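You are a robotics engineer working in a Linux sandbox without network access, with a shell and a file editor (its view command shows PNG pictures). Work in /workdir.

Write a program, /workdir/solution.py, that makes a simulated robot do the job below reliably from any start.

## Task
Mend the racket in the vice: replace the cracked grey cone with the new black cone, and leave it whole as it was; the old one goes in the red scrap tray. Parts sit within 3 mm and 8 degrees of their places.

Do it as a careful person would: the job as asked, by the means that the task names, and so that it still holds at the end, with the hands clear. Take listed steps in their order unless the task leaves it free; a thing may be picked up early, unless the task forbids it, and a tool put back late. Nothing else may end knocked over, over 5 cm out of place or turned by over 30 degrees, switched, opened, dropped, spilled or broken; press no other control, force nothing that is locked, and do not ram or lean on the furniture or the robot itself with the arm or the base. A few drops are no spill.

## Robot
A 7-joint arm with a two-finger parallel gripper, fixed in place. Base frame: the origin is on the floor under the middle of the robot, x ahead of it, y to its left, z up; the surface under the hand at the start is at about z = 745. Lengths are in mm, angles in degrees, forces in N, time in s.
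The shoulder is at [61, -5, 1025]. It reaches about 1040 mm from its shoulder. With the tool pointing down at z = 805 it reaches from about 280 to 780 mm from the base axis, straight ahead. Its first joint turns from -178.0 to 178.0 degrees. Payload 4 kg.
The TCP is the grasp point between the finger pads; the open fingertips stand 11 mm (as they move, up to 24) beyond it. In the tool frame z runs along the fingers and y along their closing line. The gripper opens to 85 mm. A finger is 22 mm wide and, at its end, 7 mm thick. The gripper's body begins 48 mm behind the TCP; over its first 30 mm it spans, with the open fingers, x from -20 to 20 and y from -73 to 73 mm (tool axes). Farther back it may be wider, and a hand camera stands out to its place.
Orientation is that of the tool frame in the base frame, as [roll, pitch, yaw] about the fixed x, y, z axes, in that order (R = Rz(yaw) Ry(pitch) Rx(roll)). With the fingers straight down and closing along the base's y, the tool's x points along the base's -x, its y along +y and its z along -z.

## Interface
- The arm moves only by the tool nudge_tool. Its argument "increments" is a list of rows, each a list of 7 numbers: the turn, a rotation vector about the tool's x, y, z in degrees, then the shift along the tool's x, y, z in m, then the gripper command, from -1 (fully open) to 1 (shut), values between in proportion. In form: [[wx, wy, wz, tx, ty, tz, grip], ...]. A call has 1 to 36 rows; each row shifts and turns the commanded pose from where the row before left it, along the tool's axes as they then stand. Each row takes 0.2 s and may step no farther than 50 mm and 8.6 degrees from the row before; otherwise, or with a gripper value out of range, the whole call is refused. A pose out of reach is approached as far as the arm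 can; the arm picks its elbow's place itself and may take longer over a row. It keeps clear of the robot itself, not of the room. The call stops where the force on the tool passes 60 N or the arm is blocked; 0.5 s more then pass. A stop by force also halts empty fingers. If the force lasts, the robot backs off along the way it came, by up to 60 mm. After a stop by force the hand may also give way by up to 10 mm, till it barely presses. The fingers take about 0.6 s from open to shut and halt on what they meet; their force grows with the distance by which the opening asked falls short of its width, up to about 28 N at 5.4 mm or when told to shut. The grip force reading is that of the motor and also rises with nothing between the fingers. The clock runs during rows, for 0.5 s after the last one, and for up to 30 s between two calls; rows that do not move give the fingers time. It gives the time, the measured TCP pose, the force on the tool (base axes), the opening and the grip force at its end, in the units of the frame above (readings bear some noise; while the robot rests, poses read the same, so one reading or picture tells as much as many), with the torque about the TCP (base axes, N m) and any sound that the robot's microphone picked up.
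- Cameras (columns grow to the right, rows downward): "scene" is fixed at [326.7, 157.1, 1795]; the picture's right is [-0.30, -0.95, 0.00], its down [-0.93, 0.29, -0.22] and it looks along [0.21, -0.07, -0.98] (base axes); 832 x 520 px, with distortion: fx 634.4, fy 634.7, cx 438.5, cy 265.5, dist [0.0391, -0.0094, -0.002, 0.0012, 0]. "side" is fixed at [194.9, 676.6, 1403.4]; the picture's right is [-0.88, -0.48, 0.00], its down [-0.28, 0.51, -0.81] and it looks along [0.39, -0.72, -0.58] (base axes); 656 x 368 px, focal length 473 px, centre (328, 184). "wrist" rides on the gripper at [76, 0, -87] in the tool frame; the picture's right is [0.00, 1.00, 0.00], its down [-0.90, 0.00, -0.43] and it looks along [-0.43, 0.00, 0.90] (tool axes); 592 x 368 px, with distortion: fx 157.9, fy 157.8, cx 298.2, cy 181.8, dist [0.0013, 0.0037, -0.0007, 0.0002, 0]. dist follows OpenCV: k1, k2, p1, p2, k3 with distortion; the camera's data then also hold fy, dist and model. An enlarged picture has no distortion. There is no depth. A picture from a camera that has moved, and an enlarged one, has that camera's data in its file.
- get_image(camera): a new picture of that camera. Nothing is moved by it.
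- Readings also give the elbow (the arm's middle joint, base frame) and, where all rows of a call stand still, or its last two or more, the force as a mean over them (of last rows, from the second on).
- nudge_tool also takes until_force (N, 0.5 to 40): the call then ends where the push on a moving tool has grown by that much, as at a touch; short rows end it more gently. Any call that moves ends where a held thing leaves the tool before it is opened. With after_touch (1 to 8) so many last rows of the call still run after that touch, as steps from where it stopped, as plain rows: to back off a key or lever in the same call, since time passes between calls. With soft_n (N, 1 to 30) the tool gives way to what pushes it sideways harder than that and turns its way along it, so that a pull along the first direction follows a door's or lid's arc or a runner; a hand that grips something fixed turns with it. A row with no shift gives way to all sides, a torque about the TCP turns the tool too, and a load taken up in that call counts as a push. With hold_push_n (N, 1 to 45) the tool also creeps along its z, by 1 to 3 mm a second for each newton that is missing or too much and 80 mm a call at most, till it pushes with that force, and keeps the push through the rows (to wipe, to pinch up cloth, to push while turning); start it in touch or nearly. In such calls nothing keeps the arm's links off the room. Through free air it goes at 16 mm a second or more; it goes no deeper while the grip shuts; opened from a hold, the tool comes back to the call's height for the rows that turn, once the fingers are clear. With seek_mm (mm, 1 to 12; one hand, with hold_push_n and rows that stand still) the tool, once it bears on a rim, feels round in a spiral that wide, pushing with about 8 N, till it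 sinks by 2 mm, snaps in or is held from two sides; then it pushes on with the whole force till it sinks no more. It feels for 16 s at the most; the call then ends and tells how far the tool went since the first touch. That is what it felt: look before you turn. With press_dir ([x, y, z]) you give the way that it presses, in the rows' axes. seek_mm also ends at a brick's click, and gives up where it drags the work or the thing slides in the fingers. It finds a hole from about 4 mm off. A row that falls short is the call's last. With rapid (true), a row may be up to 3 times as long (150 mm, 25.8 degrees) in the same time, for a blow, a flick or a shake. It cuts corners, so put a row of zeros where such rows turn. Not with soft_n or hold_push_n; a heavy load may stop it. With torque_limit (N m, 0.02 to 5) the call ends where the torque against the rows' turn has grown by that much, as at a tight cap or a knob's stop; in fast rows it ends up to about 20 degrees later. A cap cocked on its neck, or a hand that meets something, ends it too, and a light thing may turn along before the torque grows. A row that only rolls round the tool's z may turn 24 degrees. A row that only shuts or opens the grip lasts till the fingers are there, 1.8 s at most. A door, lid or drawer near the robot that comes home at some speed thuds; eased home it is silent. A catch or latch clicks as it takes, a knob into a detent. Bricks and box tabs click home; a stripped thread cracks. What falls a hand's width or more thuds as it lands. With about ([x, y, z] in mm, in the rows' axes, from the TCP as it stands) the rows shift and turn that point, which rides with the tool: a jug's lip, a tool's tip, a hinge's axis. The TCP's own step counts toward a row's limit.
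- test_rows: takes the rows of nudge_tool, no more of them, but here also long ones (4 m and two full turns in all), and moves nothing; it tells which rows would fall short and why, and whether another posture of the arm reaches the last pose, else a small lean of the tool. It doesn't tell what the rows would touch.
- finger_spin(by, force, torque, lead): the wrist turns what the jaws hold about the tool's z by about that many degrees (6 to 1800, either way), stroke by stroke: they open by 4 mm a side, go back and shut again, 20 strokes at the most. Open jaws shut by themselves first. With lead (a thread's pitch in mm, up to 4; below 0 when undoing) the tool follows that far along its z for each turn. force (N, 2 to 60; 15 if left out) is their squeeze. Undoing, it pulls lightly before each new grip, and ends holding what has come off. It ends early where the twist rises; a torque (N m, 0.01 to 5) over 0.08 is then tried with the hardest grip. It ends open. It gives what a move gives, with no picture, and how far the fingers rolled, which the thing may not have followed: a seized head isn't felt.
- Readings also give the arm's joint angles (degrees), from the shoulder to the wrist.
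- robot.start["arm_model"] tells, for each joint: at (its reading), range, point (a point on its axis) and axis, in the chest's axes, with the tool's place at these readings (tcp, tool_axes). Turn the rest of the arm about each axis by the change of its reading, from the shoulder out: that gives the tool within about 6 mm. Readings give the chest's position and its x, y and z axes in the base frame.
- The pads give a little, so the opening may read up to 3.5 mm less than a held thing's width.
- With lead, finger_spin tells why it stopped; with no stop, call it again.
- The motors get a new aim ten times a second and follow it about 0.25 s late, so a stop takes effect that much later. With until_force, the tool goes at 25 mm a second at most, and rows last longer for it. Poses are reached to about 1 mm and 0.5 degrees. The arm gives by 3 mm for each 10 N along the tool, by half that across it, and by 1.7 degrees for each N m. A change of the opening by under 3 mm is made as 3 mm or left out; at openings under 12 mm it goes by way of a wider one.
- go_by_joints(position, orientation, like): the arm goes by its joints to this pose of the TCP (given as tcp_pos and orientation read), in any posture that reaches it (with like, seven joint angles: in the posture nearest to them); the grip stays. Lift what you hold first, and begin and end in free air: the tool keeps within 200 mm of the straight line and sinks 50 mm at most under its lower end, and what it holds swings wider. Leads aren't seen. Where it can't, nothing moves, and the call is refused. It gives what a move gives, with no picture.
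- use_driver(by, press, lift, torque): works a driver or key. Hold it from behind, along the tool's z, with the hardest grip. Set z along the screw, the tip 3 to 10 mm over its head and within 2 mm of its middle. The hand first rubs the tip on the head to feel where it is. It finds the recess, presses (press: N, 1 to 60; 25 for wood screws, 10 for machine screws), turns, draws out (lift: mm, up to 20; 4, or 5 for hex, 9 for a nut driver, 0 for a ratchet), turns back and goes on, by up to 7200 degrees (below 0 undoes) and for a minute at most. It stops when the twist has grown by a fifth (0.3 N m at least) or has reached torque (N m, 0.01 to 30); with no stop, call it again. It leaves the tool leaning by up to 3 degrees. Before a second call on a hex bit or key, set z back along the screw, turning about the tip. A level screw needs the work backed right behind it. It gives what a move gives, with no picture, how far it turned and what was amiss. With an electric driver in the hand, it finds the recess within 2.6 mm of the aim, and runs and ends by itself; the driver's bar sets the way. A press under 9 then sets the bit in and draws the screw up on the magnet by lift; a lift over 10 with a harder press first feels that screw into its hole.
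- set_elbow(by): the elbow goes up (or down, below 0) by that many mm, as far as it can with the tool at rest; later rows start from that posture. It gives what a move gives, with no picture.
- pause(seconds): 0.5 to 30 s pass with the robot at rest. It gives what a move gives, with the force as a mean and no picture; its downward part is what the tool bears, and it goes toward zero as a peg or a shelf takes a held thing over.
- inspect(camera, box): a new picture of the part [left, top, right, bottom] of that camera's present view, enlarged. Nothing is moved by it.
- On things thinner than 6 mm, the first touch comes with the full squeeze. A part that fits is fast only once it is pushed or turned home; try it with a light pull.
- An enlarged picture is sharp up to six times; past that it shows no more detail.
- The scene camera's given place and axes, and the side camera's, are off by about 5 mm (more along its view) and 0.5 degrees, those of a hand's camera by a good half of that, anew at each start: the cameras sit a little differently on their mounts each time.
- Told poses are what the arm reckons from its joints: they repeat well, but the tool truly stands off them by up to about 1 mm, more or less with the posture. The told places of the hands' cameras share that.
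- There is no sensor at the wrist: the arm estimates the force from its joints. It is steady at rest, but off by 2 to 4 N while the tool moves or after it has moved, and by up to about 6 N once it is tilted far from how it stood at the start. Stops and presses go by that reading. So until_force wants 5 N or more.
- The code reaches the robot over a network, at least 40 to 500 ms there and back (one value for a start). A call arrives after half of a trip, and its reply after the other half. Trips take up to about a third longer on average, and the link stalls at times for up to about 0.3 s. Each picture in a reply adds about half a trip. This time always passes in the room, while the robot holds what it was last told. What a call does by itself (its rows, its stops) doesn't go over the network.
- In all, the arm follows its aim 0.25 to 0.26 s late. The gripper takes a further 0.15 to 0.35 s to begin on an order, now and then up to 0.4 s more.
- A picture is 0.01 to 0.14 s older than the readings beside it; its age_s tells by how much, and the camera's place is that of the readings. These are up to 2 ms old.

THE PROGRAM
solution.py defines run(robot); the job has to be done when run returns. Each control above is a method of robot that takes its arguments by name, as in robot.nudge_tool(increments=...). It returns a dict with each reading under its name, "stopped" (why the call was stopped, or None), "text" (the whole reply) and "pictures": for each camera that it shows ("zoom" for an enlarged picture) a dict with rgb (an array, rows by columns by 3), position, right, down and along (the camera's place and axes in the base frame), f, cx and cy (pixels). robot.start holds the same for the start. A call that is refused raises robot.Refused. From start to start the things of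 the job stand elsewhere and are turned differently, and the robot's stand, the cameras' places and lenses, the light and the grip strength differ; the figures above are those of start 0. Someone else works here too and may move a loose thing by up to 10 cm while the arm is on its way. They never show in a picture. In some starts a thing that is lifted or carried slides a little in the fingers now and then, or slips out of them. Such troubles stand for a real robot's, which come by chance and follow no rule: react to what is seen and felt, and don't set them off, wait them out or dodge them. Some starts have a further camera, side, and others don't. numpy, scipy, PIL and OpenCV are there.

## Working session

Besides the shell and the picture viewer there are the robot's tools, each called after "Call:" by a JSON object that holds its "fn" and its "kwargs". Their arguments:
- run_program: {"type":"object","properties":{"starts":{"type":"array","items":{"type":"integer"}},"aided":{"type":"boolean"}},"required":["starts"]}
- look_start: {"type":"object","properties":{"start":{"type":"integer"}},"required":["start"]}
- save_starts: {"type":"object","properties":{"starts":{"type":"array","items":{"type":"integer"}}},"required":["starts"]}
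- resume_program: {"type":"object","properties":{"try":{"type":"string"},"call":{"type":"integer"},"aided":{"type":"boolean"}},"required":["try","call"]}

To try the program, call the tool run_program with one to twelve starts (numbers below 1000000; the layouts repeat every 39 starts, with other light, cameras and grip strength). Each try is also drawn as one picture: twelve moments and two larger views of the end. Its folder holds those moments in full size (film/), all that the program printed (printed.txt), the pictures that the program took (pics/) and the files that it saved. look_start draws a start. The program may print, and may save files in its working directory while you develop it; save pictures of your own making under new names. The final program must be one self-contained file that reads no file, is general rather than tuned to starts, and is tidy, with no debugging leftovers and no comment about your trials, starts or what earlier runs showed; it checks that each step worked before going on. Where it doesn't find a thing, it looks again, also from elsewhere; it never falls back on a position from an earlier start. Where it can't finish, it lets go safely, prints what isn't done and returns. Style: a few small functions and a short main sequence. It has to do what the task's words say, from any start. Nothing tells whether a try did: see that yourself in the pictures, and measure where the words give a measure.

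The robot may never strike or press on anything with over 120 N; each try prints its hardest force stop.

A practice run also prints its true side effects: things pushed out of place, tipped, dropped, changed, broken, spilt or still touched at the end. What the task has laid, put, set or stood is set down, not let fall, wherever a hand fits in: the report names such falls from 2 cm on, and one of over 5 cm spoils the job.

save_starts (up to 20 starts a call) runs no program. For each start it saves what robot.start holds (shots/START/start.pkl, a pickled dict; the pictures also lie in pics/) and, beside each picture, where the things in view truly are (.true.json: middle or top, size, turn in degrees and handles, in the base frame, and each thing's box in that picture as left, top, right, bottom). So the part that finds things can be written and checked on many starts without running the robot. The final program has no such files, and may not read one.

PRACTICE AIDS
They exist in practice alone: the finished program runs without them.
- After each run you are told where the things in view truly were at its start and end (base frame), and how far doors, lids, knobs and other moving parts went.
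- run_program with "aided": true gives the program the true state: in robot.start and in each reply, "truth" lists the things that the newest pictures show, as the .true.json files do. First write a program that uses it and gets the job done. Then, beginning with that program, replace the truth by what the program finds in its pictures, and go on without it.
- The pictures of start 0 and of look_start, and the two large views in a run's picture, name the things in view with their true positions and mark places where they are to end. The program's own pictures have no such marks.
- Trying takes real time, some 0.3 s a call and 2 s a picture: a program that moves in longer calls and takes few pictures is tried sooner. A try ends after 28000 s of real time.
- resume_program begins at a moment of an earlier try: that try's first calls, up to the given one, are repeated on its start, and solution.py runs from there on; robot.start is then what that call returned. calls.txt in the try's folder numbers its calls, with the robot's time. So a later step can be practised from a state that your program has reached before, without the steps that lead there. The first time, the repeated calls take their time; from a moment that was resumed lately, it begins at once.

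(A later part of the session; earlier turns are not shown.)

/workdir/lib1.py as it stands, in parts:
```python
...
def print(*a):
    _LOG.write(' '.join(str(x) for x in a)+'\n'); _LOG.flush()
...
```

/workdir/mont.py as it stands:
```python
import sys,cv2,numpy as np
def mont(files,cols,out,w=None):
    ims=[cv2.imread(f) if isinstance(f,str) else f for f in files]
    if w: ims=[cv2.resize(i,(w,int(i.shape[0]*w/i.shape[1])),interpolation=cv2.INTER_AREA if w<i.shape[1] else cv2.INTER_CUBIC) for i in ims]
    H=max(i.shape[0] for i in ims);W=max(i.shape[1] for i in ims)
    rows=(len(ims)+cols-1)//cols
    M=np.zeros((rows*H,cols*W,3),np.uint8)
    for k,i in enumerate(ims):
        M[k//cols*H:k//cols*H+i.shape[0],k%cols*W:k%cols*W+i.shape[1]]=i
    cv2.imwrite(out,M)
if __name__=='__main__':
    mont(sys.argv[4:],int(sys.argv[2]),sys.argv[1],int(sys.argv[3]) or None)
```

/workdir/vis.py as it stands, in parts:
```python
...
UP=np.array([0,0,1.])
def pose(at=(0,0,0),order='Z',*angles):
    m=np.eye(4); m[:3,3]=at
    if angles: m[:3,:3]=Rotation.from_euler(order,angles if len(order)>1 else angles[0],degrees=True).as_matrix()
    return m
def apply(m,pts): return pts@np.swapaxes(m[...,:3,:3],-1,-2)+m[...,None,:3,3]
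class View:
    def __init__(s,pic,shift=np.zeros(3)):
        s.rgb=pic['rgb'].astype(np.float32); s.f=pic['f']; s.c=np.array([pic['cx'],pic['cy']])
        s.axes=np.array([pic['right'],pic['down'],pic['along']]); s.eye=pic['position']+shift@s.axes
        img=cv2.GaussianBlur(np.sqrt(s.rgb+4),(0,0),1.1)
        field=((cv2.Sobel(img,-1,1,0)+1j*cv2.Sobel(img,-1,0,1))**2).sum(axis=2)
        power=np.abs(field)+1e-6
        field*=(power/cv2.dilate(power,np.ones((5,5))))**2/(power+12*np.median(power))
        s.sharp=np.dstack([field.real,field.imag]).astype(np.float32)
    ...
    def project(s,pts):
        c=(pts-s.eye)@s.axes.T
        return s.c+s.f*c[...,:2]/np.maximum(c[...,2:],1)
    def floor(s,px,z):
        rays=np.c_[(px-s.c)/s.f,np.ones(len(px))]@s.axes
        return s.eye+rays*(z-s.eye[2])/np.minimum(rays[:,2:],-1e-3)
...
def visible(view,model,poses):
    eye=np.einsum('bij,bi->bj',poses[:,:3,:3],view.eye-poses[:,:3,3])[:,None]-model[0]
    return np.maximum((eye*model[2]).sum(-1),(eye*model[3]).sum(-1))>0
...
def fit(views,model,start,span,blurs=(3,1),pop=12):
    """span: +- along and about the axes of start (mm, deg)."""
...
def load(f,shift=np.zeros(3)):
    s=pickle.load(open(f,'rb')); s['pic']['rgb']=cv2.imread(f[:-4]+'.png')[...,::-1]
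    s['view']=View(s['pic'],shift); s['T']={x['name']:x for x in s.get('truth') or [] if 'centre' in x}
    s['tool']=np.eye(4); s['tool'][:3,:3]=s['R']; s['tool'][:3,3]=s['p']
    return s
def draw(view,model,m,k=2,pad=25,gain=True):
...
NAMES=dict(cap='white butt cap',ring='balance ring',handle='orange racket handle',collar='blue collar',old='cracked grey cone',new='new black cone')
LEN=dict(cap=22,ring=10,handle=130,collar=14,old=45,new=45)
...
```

View /workdir/v/a.png

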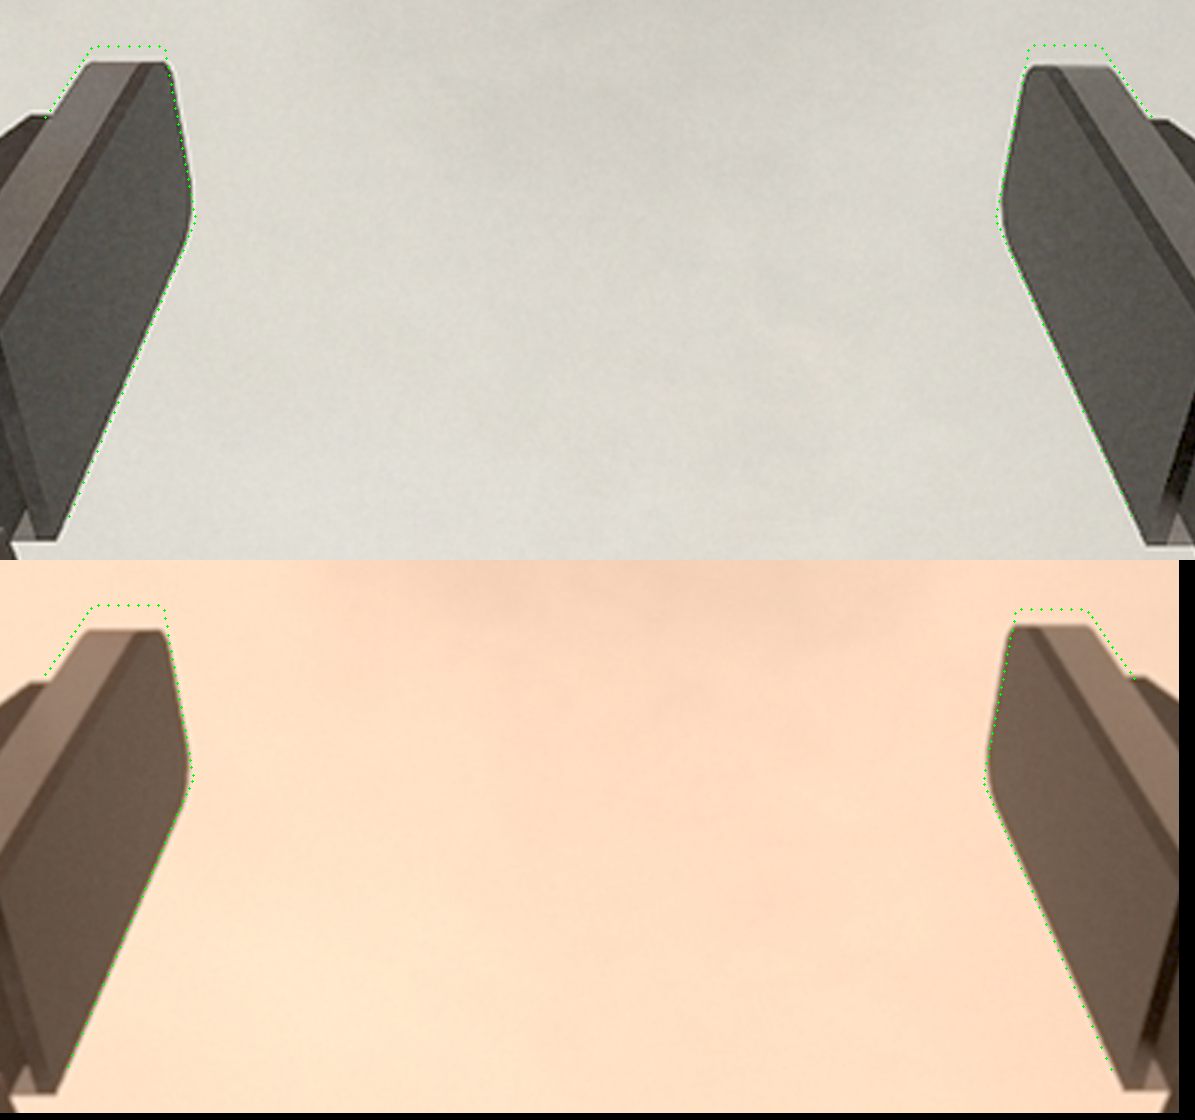

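```bash
cd /workdir; sed -i 's/img=cv2.GaussianBlur(np.sqrt(s.rgb+4),(0,0),1.1)/img=s.img=cv2.GaussianBlur(s.rgb,(0,0),1.0)/' vis.py; cat > ba.py <<'E'
from vis import *
from scipy.optimize import least_squares
from scipy.sparse import lil_matrix
def delta(d):
    m=np.eye(4); m[:3,3]=d[:3]; m[:3,:3]=Rotation.from_rotvec(d[3:],degrees=True).as_matrix(); return m
def corr(view,model,m,rng=2.0):
    px=view.project(apply(m,model[0])); t=view.project(apply(m,model[0]+model[1]*.5))-px
    t/=np.linalg.norm(t,axis=1,keepdims=True); n=np.c_[-t[:,1],t[:,0]]
    o=np.arange(-rng-.5,rng+.51,.25)
    q=(px[:,None]+n[:,None]*o[:,None]).astype(np.float32)
    prof=sum(cv2.remap(view.img,q+np.float32(k)*t[:,None].astype(np.float32),None,cv2.INTER_CUBIC) for k in(-1,0,1))/3
    g=np.linalg.norm(prof[:,4:]-prof[:,:-4],axis=2); o=o[2:-2]
    k=g.argmax(1); ok=(k>0)&(k<len(o)-1)&(g.max(1)>3)&visible(view,model,m[None])[0]&(px>3).all(1)&(px<[588,364]).all(1)
    return px+n*o[k][:,None],n,ok
def fixed(f):
    def g(p):
        return f(p)
    return g
if __name__=='__main__':
    def mk(n):
        L=LEN[n]; W=dict(cap=30,ring=24,handle=25,collar=27,new=25)[n]
        if n=='new': return [13,22.5,10.2,1.1,8.0],lambda p:oct2([(0,p[0]),(p[1],25),(45,25)],[(0,p[2]),(p[3],p[4])])
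        return [1 if n in('cap','handle') else .5,2 if n=='cap' else .6,10.2,1.1,8.0,L],lambda p:oct2([(0,W-2*p[0]),(p[0],W),(p[5]-p[1],W),(p[5],W-2*p[1])],[(0,p[2]),(p[3],p[4])])
    def oct2(profile,bores):
        P=[];T=[];N1=[];N2=[]
        def corner(i,k):
            a=(k+.5)*np.pi/4; r=profile[i][1]/2/np.cos(np.pi/8); return np.array([profile[i][0],r*np.cos(a),r*np.sin(a)])
        def facet(i,k):
            if i<0: return [-1,0,0]
            if i>=len(profile)-1: return [1,0,0]
            ds=profile[i+1][0]-profile[i][0]; dr=(profile[i+1][1]-profile[i][1])/2; a=k*np.pi/4
            return np.array([-dr,ds*np.cos(a),ds*np.sin(a)])/np.hypot(ds,dr)
        rows=[]
        def add(a,b,n1,n2,c):
            for u in np.linspace(.2,.8,c): rows.append([a+(b-a)*u,(b-a)/np.linalg.norm(b-a),n1,n2])
        for k in range(8):
            for i in range(len(profile)):
                add(corner(i,k-1),corner(i,k),facet(i-1,k),facet(i,k),4)
                if i+1<len(profile) and profile[i+1][0]-profile[i][0]>4: add(corner(i,k),corner(i+1,k),facet(i,k),facet(i,k+1),6)
        for s,d in bores:
            for a in np.linspace(0,2*np.pi,16,endpoint=False): rows.append([[s,d/2*np.cos(a),d/2*np.sin(a)],[0,-np.sin(a),np.cos(a)],[-1,0,0],[-1,0,0]])
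        return np.array(rows,float).transpose(1,0,2)
    out={}
    for n in ['cap','ring','collar','handle','new']:
        p,f=mk(n); p=np.array(p,float); S=[]
        for d in sorted(glob.glob('runs/008*')):
            for tag in ['before','pick']:
                s=load(glob.glob(f'{d}/*_{tag}_{n}.pkl')[0]); T=s['T'][NAMES[n]]
                h=90 if tag=='before' or n!='new' else T['yaw']
                st=pose(T['centre'],'Z',h)@pose([-LEN[n]/2,0,0])
                m,sc=fit([s['view']],f(p),st,[7,6,8,0,5,0]); S.append([s['view'],m,st,d,tag,s['R']])
        for it in range(4):
            M=f(p); C=[corr(s[0],M,s[1],1.5) for s in S]
            def res(x):
                M=f(x[:len(p)]); r=[]
                for k,(s,(q,nn,ok)) in enumerate(zip(S,C)):
                    r.append(((s[0].project(apply(s[1]@delta(x[len(p)+6*k:][:6]),M[0]))-q)*nn).sum(1)*ok)
                return np.concatenate(r)
            N=M.shape[1]; J=lil_matrix((N*len(S),len(p)+6*len(S))); J[:,:len(p)]=1
            for k in range(len(S)): J[k*N:k*N+N,len(p)+6*k:len(p)+6*k+6]=1
            r=least_squares(res,np.r_[p,np.zeros(6*len(S))],loss='cauchy',f_scale=.4,jac_sparsity=J,max_nfev=15,x_scale='jac')
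            p=r.x[:len(p)]
            for k,s in enumerate(S): s[1]=s[1]@delta(r.x[len(p)+6*k:][:6])
        print(n,p,np.median(np.abs(r.fun[r.fun!=0])))
        for s in S: out[s[3],n,s[4]]=s[5].T@(s[1][:3,3]-s[2][:3,3])
    pickle.dump(out,open('ba.pkl','wb'))
    for d in sorted(glob.glob('runs/008*')):
        print(d[8:],*[np.mean([out[d,n,t] for n in ['cap','ring','collar','handle','new']],0) for t in ['before','pick']],np.std([out[d,n,'before'] for n in ['cap','ring','collar','handle','new']],0))
    for n in ['cap','ring','collar','handle','new']: print(n,*[np.mean([out[d,n,t] for d in glob.glob('runs/008*')],0) for t in ['before','pick']])
E
time python3 ba.py
```

```text
cap [ 0.88  1.84 10.07  1.16  7.6  21.98] 0.22484133991268584
ring [ 0.5   0.56 10.22  1.16  7.76 10.03] 0.22872295082283028
collar [ 0.44  0.63 10.13  1.14  7.7  14.11] 0.23993928032421122
handle [  0.84   0.55  10.06   1.21   7.67 130.06] 0.21754966958483046
new [12.76 20.1  10.18  1.18  7.69] 0.2319457081984
_start118 [0.81 0.8  1.73] [0.83 1.27 1.77] [0.54 0.39 0.51]
_start159 [-0.66  0.36  4.3 ] [-0.16  0.13  3.56] [0.14 0.27 0.45]
_start199 [-0.16  0.36  0.27] [-0.99  0.68  0.28] [0.39 0.16 0.41]
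_start244 [-2.07  1.65  5.22] [-2.06  1.25  4.3 ] [0.52 0.25 0.45]
_start287 [-4.5   2.17  3.32] [-4.25  2.18  3.5 ] [0.61 0.3  0.43]
_start329 [-2.6   0.57  4.5 ] [-2.22  1.32  4.17] [0.4  0.35 0.58]
_start370 [-1.52  0.16  7.02] [-1.17 -0.12  7.11] [0.31 0.15 0.88]
_start411 [-2.31 -1.39  0.5 ] [-2.44 -1.19  0.17] [0.2  0.23 0.51]
_start453 [-3.78 -2.88  5.38] [-3.54 -3.47  5.11] [0.13 0.2  0.77]
_start495 [ 0.82 -0.5   3.4 ] [ 1.65 -0.52  2.81] [0.24 0.56 0.28]
_start537 [ 2.69 -0.74 -2.8 ] [ 1.74 -0.75 -2.64] [0.55 0.42 0.35]
_start577 [ 0.05 -1.57  1.41] [ 0.08 -1.3   1.71] [0.07 0.16 0.43]
cap [-1.05  0.06  2.81] [-0.71  0.02  1.42]
ring [-0.67  0.02  2.59] [-1.06 -0.05  2.52]
collar [-1.22 -0.17  3.21] [-1.03  0.1   2.51]
handle [-1.32 -0.31  2.78] [-1.29 -0.11  2.05]
new [-1.25 -0.02  2.89] [-1.13 -0.17  4.78]
real	0m25.039s
user	0m24.717s
sys	0m0.414s
```

```bash
cd /workdir; cat > ba2.py <<'E'
from ba import *
out=pickle.load(open('ba.pkl','rb'))
def fm(p):
    tip,half,a0,b0,base=p; rows=[]; n=[0,0,-1]
    for s in (-1,1):
        a,b=s*a0,s*b0
        for u,v,c in [([half,a+s*1.5,tip],[half,b-s*.7,tip],8),([half-2,a,tip],[-half+3,a,tip],10),([-half,a,tip-3],[-half,a,base+1],16),([half,b,tip-1],[half,b,tip-7],6),([-half,a+s*.3,base],[-half,a+s*2,base],3)]:
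            u,v=np.array(u),np.array(v)
            rows+=[[u+(v-u)*k,(v-u)/np.linalg.norm(v-u),n,n] for k in np.linspace(0,1,c)]
    return np.array(rows,float).transpose(1,0,2)
p=np.array([9.5,11,42.6,50,-28.]); S=[]
for d in sorted(glob.glob('runs/008*')):
    s=load(glob.glob(d+'/*fingers.pkl')[0])
    off=np.mean([out[d,n,t] for n in ['cap','ring','collar','handle','new'] for t in ['before']],0)
    m,sc=fit([s['view']],fm(p),s['tool']@pose(off),[3,3,3,0,0,1]); S.append([s['view'],m,s['tool']@pose(off),d,s['tool']])
for it in range(6):
    C=[corr(s[0],fm(p),s[1],4 if it<3 else 2) for s in S]
    def res(x):
        M=fm(x[:5]); r=[]
        for k,(s,(q,nn,ok)) in enumerate(zip(S,C)):
            m=s[1]@delta(x[5+6*k:][:6]); e=np.linalg.inv(s[2])@m
            r+=[((s[0].project(apply(m,M[0]))-q)*nn).sum(1)*ok, e[:3,3]*.3, Rotation.from_matrix(e[:3,:3]).as_rotvec(degrees=True)*.6]
        return np.concatenate(r)
    r=least_squares(res,np.r_[p,np.zeros(6*len(S))],loss='cauchy',f_scale=.5,max_nfev=15); p=r.x[:5]
    for k,s in enumerate(S): s[1]=s[1]@delta(r.x[5+6*k:][:6])
    print(p,np.median(np.abs(r.fun[r.fun!=0])))
for s in S:
    e=np.linalg.inv(s[2])@s[1]; 
    m,sc=fit([s[0]],fm(p),s[4],[10,10,12,0,0,1.2]); e2=np.linalg.inv(s[2])@m
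    print(s[3],e[:3,3],Rotation.from_matrix(e[:3,:3]).as_rotvec(degrees=True),'  DE',e2[:3,3],Rotation.from_matrix(e2[:3,:3]).as_rotvec(degrees=True),round(sc,2))
cv2.imwrite('v/a.png',draw(S[0][0],fm(p),S[0][1],3,15))
E
time python3 ba2.py
```

```text
[  9.28  10.44  42.49  49.63 -27.96] 0.14277643259492356
[  9.5    9.6   41.97  50.   -27.25] 0.0969161391269649
[  9.46   9.57  41.94  50.05 -27.27] 0.08052428773860283
[  9.46   9.56  41.94  50.05 -27.26] 0.03909224701269659
[  9.46   9.57  41.94  50.05 -27.27] 0.039400792142025326
[  9.46   9.56  41.94  50.04 -27.27] 0.030115427155225895
runs/008_start118 [-0.77 -0.08  0.6 ] [-0.19  0.33  0.16]   DE [-0.74  0.01  0.55] [0.   0.   0.37] 0.69
runs/008_start159 [ 0.24  0.8  -0.41] [-0.01 -0.34 -0.61]   DE [ 0.3   0.76 -0.45] [ 0.    0.   -0.66] 0.76
runs/008_start199 [-0.54  0.56  0.12] [-0.18 -0.14 -0.36]   DE [-0.56  0.61  0.1 ] [ 0.   -0.   -0.19] 0.67
runs/008_start244 [-0.49  0.37 -1.22] [ 0.29 -0.31 -0.59]   DE [-0.53  0.26 -1.17] [-0.    0.   -0.89] 0.8
runs/008_start287 [0.57 0.22 0.01] [ 0.06 -0.46 -0.13]   DE [0.58 0.19 0.04] [-0.   -0.   -0.29] 0.77
runs/008_start329 [ 0.78 -0.68  0.16] [-0.16  0.43 -0.24]   DE [ 0.76 -0.64  0.14] [ 0.   0.  -0.1] 0.7
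runs/008_start370 [ 0.01  0.05 -0.1 ] [ 0.16 -0.28 -0.28]   DE [-0.01 -0.   -0.04] [-0.    0.   -0.43] 0.76
runs/008_start411 [-0.01  0.52  0.02] [-0.17 -0.09 -0.29]   DE [ 0.03  0.56 -0.02] [-0.    0.   -0.17] 0.71
runs/008_start453 [0.1  0.07 0.04] [ 0.02 -0.13 -0.1 ]   DE [0.06 0.07 0.11] [ 0.    0.   -0.09] 0.71
runs/008_start495 [ 0.36 -0.2  -0.81] [ 0.41  0.54 -0.07]   DE [ 0.35 -0.37 -0.86] [-0.   -0.   -0.47] 0.69
runs/008_start537 [-0.43  0.41  0.54] [-0.01 -0.12 -0.02]   DE [-0.39  0.43  0.57] [-0.   -0.    0.05] 0.71
runs/008_start577 [0.06 0.19 0.63] [-0.09  0.46 -0.2 ]   DE [0.07 0.22 0.6 ] [-0.   -0.   -0.11] 0.69
real	0m6.766s
user	0m10.654s
sys	0m0.116s
```

View /workdir/v/a.png

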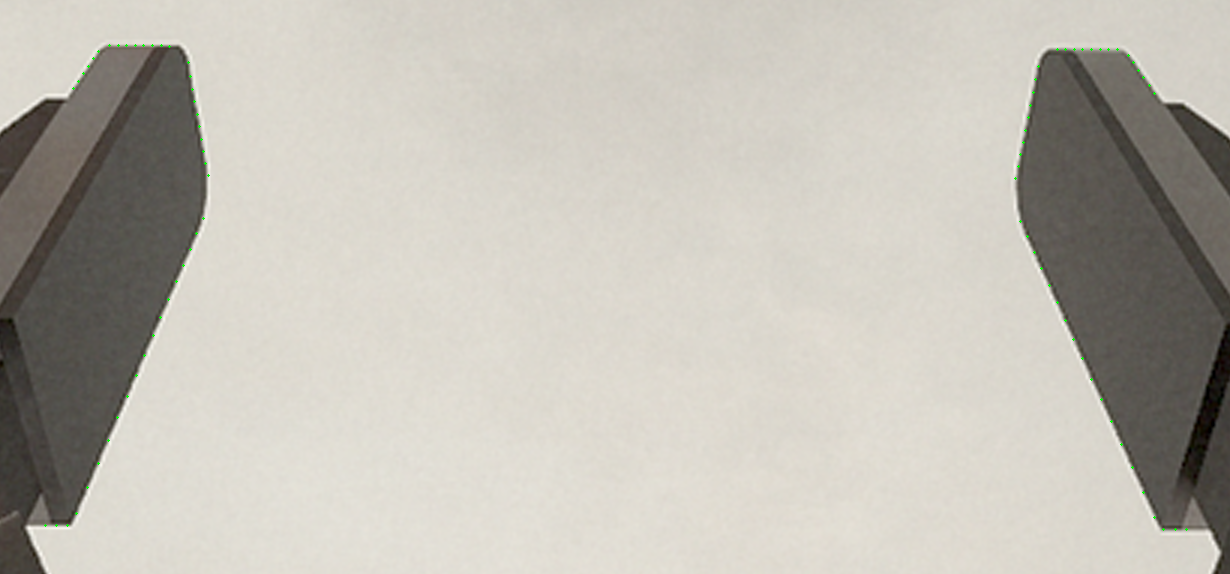

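```bash
cd /workdir; cat > t3.py <<'E'
from vis import *
import json
from mont import mont
out=pickle.load(open('ba.pkl','rb'))
def boxsegs(lo,hi):
    c=np.array([[x,y,z] for x in (lo[0],hi[0]) for y in (lo[1],hi[1]) for z in (lo[2],hi[2])],float)
    return [(c[i],c[j]) for i in range(8) for j in range(i) if bin(i^j).count('1')==1]
def drawb(im,view,m,boxes,k,col):
    for lo,hi in boxes:
        for a,b in boxsegs(lo,hi):
            p=(view.project(apply(m,np.array([a,b])))+.5)*k
            cv2.line(im,tuple(p[0].astype(int)),tuple(p[1].astype(int)),col,1,cv2.LINE_AA)
VICE=[((-470,-46,-60),(-45,46,-45)),((-92,-32,-60),(-66,32,12)),((-460,-105,-8),(-170,105,8))]
HAND=[((-11,42,-27),(11,50,11)),((-11,-50,-27),(11,-42,11)),((-20,-73,-78),(20,73,-48)),((-40,-40,-150),(40,40,-78)),((62,-16,-120),(100,16,-78)),((-80,-18,-130),(-40,18,-85))]
ims=[]
for d in ['runs/008_start199','runs/008_start118','runs/008_start453']:
  for cam in ['side','scene'][:2 if d.endswith('199') else 1]:
    s=load(d+f'/hand_{cam}.pkl'); T=load(glob.glob(d+'/*racket.pkl')[0])['T']
    rod=pose(np.array(T[NAMES['collar']]['centre'])+[0,-52,.5],'Z',90)
    k=960/s['view'].rgb.shape[1]
    im=cv2.resize((255*(s['view'].rgb[...,::-1]/255)**.6).astype(np.uint8),None,fx=k,fy=k,interpolation=cv2.INTER_CUBIC)
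    drawb(im,s['view'],rod,VICE,k,(0,255,0)); drawb(im,s['view'],s['tool'],HAND,k,(0,255,255)); ims.append(im[:540])
mont(ims,2,'v/a.png')
# top view of the vice
d='runs/008_start118'; s=load(glob.glob(d+'/*surveyA.pkl')[0]); v=s['view']
v.eye=v.eye-s['R']@np.array([.8,1,1.7])
rod=pose([646,110.3,804.5],'Z',90)
k=3; im=cv2.resize(v.rgb[...,::-1].astype(np.uint8),None,fx=k,fy=k,interpolation=cv2.INTER_CUBIC); drawb(im,v,rod,VICE,k,(0,255,0)); cv2.imwrite('v/b.png',im[:420,380:])
print(v.floor(np.array([[300,216.],[455,217]]),745))
for d in sorted(glob.glob('runs/008*')):
    s=load(glob.glob(d+'/*surveyA.pkl')[0]); v=s['view']; T=load(glob.glob(d+'/*racket.pkl')[0])['T']; T.update(s['T'])
    for tag,vv in (('w',v),('s',load(glob.glob(d+'/*sceneA.pkl')[0])['view'])):
        h,w=vv.rgb.shape[:2]; white=np.median(vv.rgb[:h//2 if tag=='w' else h].reshape(-1,3),0); row=[]
        c=np.array(T[NAMES['collar']]['centre'])
        for p in [T[NAMES['handle']]['centre']+UP*10,c+UP*12,T[NAMES['new']]['centre'],T.get('red scrap tray',T[NAMES['new']])['centre'],c+[-36,-150,-45]]:
            u=vv.project(np.array(p,float)).round().astype(int)
            row.append(np.median(vv.rgb[u[1]-1:u[1]+2,u[0]-1:u[0]+2].reshape(-1,3),0)/white if 1<u[0]<w-1 and 1<u[1]<h-1 else np.zeros(3))
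        if tag=='w': print(d[-3:],tag,white,*row)
E
python3 t3.py; grep -h "pop" runs/008*/log.txt | cut -c1-60 | head -12 | awk '{print $1,$2}' | tr '\n' ' '
```

```text
[[ 242.23   77.15  745.  ]
 [ 237.52 -413.27  745.  ]]
118 w [189. 175. 161.] [1.3  0.89 0.48] [0.51 0.75 1.26] [0.27 0.26 0.28] [1.12 0.6  0.6 ] [0.81 0.65 0.51]
159 w [253. 197. 157.] [1.   0.85 0.46] [0.53 0.73 1.2 ] [0.32 0.29 0.29] [1.01 0.66 0.66] [0.83 0.62 0.48]
199 w [134. 117. 102.] [1.53 0.88 0.36] [0.6  0.8  1.31] [0.19 0.17 0.16] [1.17 0.5  0.46] [0.78 0.68 0.63]
244 w [157. 157. 150.] [1.44 0.83 0.39] [0.61 0.77 1.19] [0.24 0.25 0.25] [1.13 0.55 0.54] [0.9  0.82 0.77]
287 w [164. 151. 134.] [1.17 0.61 0.2 ] [0.4  0.57 0.98] [0.17 0.15 0.14] [1.12 0.6  0.6 ] [0.91 0.91 0.93]
329 w [180. 167. 152.] [1.39 0.83 0.38] [0.48 0.69 1.19] [0.22 0.22 0.21] [1.13 0.57 0.57] [0.74 0.56 0.42]
370 w [189. 175. 161.] [1.35 0.91 0.47] [0.43 0.71 1.26] [0.25 0.25 0.24] [1.17 0.66 0.66] [0.78 0.62 0.45]
411 w [161. 149. 134.] [1.43 0.82 0.33] [0.38 0.62 1.11] [0.35 0.35 0.36] [1.08 0.58 0.57] [0.79 0.59 0.43]
453 w [217. 188. 162.] [1.18 0.88 0.38] [0.51 0.71 1.2 ] [0.47 0.49 0.5 ] [1.13 0.54 0.52] [0.81 0.64 0.5 ]
495 w [151. 144. 128.] [1.42 0.84 0.37] [0.6  0.75 1.04] [0.27 0.26 0.27] [1.09 0.45 0.42] [0.82 0.65 0.52]
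537 w [140. 129. 117.] [1.44 0.81 0.26] [0.45 0.73 1.24] [0.46 0.47 0.5 ] [1.04 0.41 0.38] [0.93 0.76 0.63]
577 w [236. 232. 209.] [1.08 0.64 0.24] [0.23 0.46 0.9 ] [0.17 0.16 0.16] [1.08 0.63 0.2 ] [0.74 0.53 0.35]
move t=21 move t=27 move t=22 move t=22 move t=24 move t=26 move t=22 move t=24 move t=24 move t=20 move t=27 move t=27 
```

View /workdir/v/a.png

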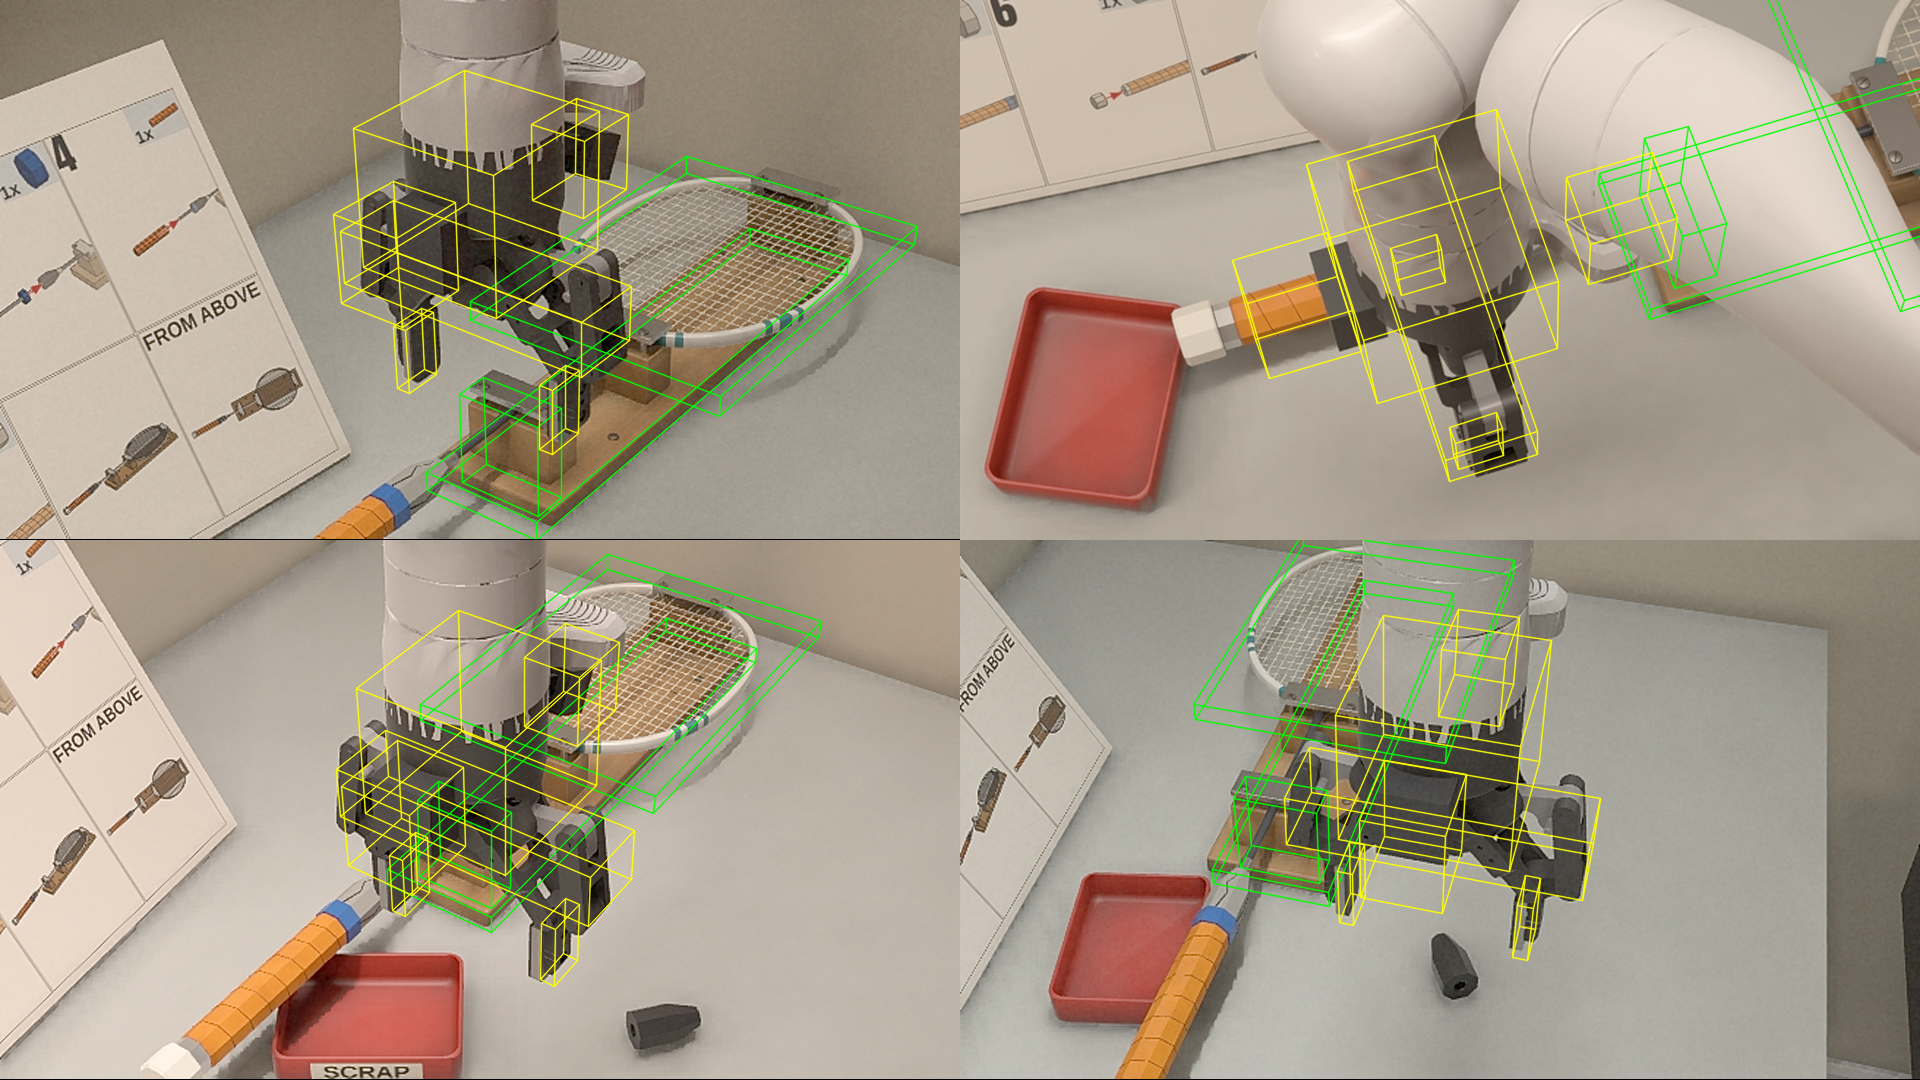

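View /workdir/v/b.png

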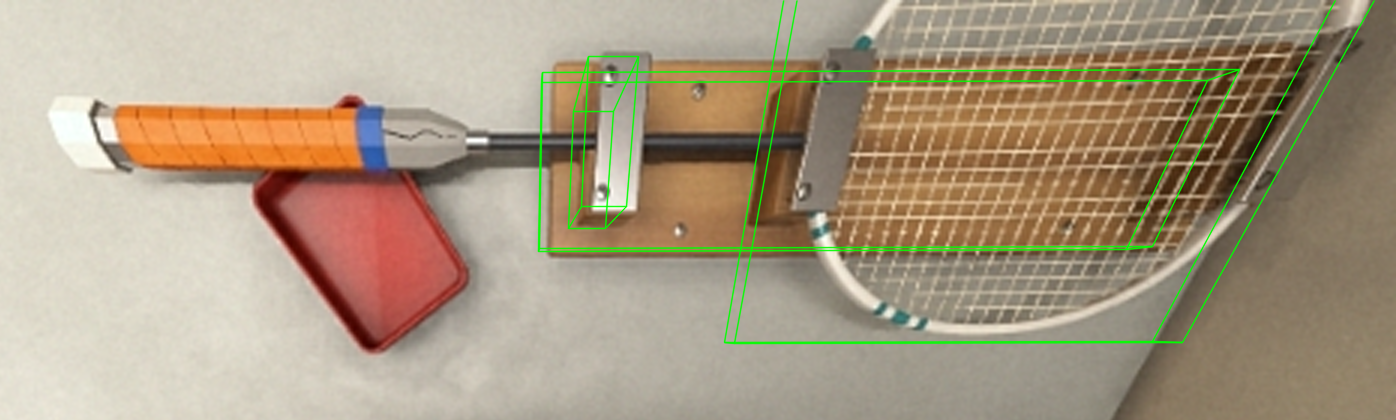

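```bash
cd /workdir && ls && cat lib1.py && cat main1.py
```

```text
ba.pkl
ba.py
ba2.py
lib0.py
lib1.py
main1.py
mont.py
pics
runs
shots
solution.py
start0
t1.py
t2.py
t3.py
tab.py
v
vis.py
import numpy as np, cv2, pickle, time
from scipy.spatial.transform import Rotation as Rot
_LOG=open('log.txt','w')
def print(*a):
    _LOG.write(' '.join(str(x) for x in a)+'\n'); _LOG.flush()
np.set_printoptions(precision=1,suppress=True,linewidth=200)
def frame(heading,tilt=15): return Rot.from_euler('ZXY',[heading-180,180,-tilt],degrees=True).as_matrix()
def unit(h): return np.array([np.cos(np.radians(h)),np.sin(np.radians(h)),0])
UP=np.array([0,0,1.])
class Arm:
    def __init__(s,robot):
        s.r=robot; s.st=robot.start; s.g=-1.0; s.n=0; s.sync(); s.T={}
        s.upd(robot.start)
    def upd(s,r):
        t=r.get('truth') or []
        for x in t:
            if 'centre' in x: s.T[x['name']]=x
    def sync(s): s.cp,s.cR=s.p,s.R
    @property
    def p(s): return np.array(s.st['tcp_pos'],float)
    @property
    def R(s): return Rot.from_euler('xyz',s.st['orientation'],degrees=True).as_matrix()
    def log(s,tag):
        t=s.st
        ex=[l for l in t['text'].split('\n') if not l.startswith(('clock','tcp_pos','orient','wrist_f','ft_t','opening','gripper_f','joint','elbow','chest','mean f'))]
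        print(f"{tag:10s} t={t['clock']:.0f} p={s.p} e={s.p-s.cp} {np.degrees(Rot.from_matrix(s.R@s.cR.T).as_rotvec())} F={t['wrist_force']} op={t['opening']} gf={t['gripper_force']}", (t['stopped'] or '')[:70], [e for e in ex if e!=t['stopped']] or '')
    def move(s,p=None,R=None,step=30,turn=8,tag='move',still=0,**kw):
        p0,R0=s.cp,s.cR
        p=p0 if p is None else np.array(p,float); R=R0 if R is None else R
        rv=Rot.from_matrix(R0.T@R).as_rotvec()
        n=int(max(1,np.ceil(np.linalg.norm(p-p0)/step),np.ceil(np.degrees(np.linalg.norm(rv))/turn)))
        rows=[];Rk=R0
        for k in range(n):
            rows.append([*np.degrees(rv/n),*(Rk.T@(p-p0)/n/1000),s.g]); Rk=Rk@Rot.from_rotvec(rv/n).as_matrix()
        rows+=[[0]*6+[s.g]]*still
        rows=[[float(x) for x in r] for r in rows]
        for i in range(0,len(rows),36):
            s.st=s.r.nudge_tool(increments=rows[i:i+36],**kw)
            if s.st['stopped']: break
        s.cp,s.cR=p,R
        s.log(tag)
        if s.st['stopped']: s.sync()
        elif np.linalg.norm(s.st['wrist_force'])<4:
            e=s.p-s.cp; k=1 if np.linalg.norm(e)>2 else .3
            s.cp=s.cp+k*e; s.cR=Rot.from_rotvec(k*Rot.from_matrix(s.R@s.cR.T).as_rotvec()).as_matrix()@s.cR
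    def grip(s,mm):
        s.g=float(np.clip(1-2*mm/85,-1,1))
        s.st=s.r.nudge_tool(increments=[[0]*6+[s.g]]*2); s.log('grip%g'%mm)
    def joints(s,p,R):
        e=Rot.from_matrix(R).as_euler('xyz',degrees=True)
        j1=np.degrees(np.arctan2(p[1],p[0]-60))
        s.st=s.r.go_by_joints(position=[float(x) for x in p],orientation=[float(x) for x in e],like=[float(j1),35,0,75,0,70,float(e[2]-j1)])
        s.cp,s.cR=np.array(p,float),R; s.log('joints'); print(s.st['joint angles'])
    def shot(s,name,cam='wrist',at=None,zoom=3):
        if at is not None:
            c=s.R.T@(np.array(at)-s.p)-[76,0,-87]
            u=296+158*c[1]/(c@[-.43,0,.9]); v=184+158*(c@[-.9,0,-.43])/(c@[-.43,0,.9])
            w,h=296/zoom,184/zoom
            u=np.clip(u,w,592-w); v=np.clip(v,h,368-h)
            r=s.r.inspect(camera=cam,box=[int(u-w),int(v-h),int(u+w),int(v+h)])
        else: r=s.r.get_image(camera=cam)
        p=list(r['pictures'].values())[0]
        s.n+=1; name='%02d_%s'%(s.n,name)
        cv2.imwrite(name+'.png',p['rgb'][...,::-1])
        pickle.dump(dict(pic={k:v for k,v in p.items() if k!='rgb'},p=s.p,R=s.R,truth=r.get('truth'),opening=s.st['opening']),open(name+'.pkl','wb'))
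        s.upd(r)
        return r
NAMES=dict(cap='white butt cap',ring='balance ring',handle='orange racket handle',collar='blue collar',old='cracked grey cone',new='new black cone')
LEN=dict(cap=22,ring=10,handle=130,collar=14,old=45,new=45)
WID=dict(cap=30,ring=24,handle=25,collar=27,old=25,new=25)
HOLD=dict(cap=13,ring=14,handle=32,collar=14,old=34,new=34)   # from the front face to the grip point
D=15
def run(robot):
    a=Arm(robot); R=frame(90); u=unit(90)
    def C(n): return np.array(a.T[NAMES[n]]['centre'])
    def tcp(front,n,R=R,u=u): return front+u*HOLD[n]-R[:,2]*D
    def rel(n,tag):
        a.shot(tag+'_'+n,at=a.p+a.R[:,2]*D+a.R[:,0]*(HOLD[n]-5))
        print('   rel',n,C(n)-u*LEN[n]/2+u*HOLD[n]-(a.p+a.R[:,2]*D),a.T[NAMES[n]]['yaw'],a.T[NAMES[n]]['tilt'])
    cone=C('old'); cone[2]=804.5
    seat=dict(old=cone-u*22.5); seat['new']=seat['old']; seat['collar']=seat['old']+45*u; seat['handle']=seat['collar']+14*u; seat['ring']=seat['handle']+130.5*u; seat['cap']=seat['ring']+10*u
    tip=seat['cap']+14*u
    a.joints(np.array([480,80,1060.]),frame(180,0)); a.shot('surveyA'); a.shot('sceneA','scene')
    a.move(np.array([480,250,960.]),frame(90,0)); a.shot('surveyB'); a.shot('fingers',at=a.p,zoom=2.5)
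    if 'side' in robot.start['pictures']:
        for k,cam in enumerate(['side','scene']):
            P=robot.start['pictures'][cam]; c=a.p+UP*70-P['position']; uu=P['cx']+P['f']*(c@P['right'])/(c@P['along']); vv=P['cy']+P['f']*(c@P['down'])/(c@P['along'])
            h=P['f']*130/(c@P['along'])
            try:
                r=robot.inspect(camera=cam,box=[int(max(0,uu-h*1.6)),int(max(0,vv-h)),int(uu+h*1.6),int(vv+h)]); p=r['pictures']['zoom']
                cv2.imwrite('hand_%s.png'%cam,p['rgb'][...,::-1]); pickle.dump(dict(pic={k:v for k,v in p.items() if k!='rgb'},p=a.p,R=a.R),open('hand_%s.pkl'%cam,'wb'))
            except Exception as e: print(e)
    a.move(tip+[0,20,130],R); a.shot('racket',at=seat['handle']+u*70,zoom=1.6)
    spots={}
    for k,n in enumerate(['cap','ring','handle','collar','old']):
        spots[n]=np.array([tip[0]-230+(k%3)*70,tip[1]+100+(k//3)*-70,745+WID[n]/2])
    for n in ['cap','ring','handle','collar','old']:
        print('== off',n)
        g=tcp(seat[n],n)
        a.g=1-2*48/85
        a.move(g+UP*60,R)
        if n in('cap','old'): a.shot('above_'+n,at=seat[n]+u*HOLD[n])
        a.move(g,R,step=15); a.grip(0)
        if n=='cap': a.move(g+u*10,step=1,still=2)
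        a.move(tcp(tip+u*10,n),step=10,still=2)
        rel(n,'off')
        s=tcp(spots[n],n)
        a.move(a.cp+UP*20); a.move([s[0],s[1],a.cp[2]]); a.move(s+UP*8); rel(n,'low')
        a.move(s-UP*1,step=2,until_force=6); a.grip(48); a.move(a.cp+UP*70)
        a.shot('laid_'+n,at=spots[n]+u*10); print('   laid',C(n)-spots[n]-u*LEN[n]/2,a.T[NAMES[n]]['tilt'])
    for n in ['new','collar','handle','ring','cap']:
        print('== on',n)
        h=90
        if n=='new': h=a.T[NAMES[n]]['yaw']
        Rn=frame(h); un=unit(h)
        c=C(n); c[2]=745+WID[n]/2
        g=tcp(c-un*LEN[n]/2,n,Rn,un)
        a.move([g[0],g[1],a.cp[2]],Rn); a.move(g+UP*70); a.shot('pick_'+n,at=c)
        print('   at',C(n)-c)
        a.move(g,step=15); a.grip(0); a.move(a.cp+UP*80); 
        e=tcp(tip+u*10,n)
        a.move([e[0],e[1]+15,a.cp[2]],R); a.move(e+u*15); a.move(e); rel(n,'before')
        a.move(tcp(tip-u*8,n),step=3,until_force=8,tag='enter')
        a.move(tcp(seat[n]+u*6,n),step=8,still=2,tag='slide')
        a.move(tcp(seat[n]-u*(8 if n!='cap' else 25),n),step=2,until_force=8 if n!='cap' else 30,tag='seat')
        a.grip(48); a.move(a.cp+UP*60)
```

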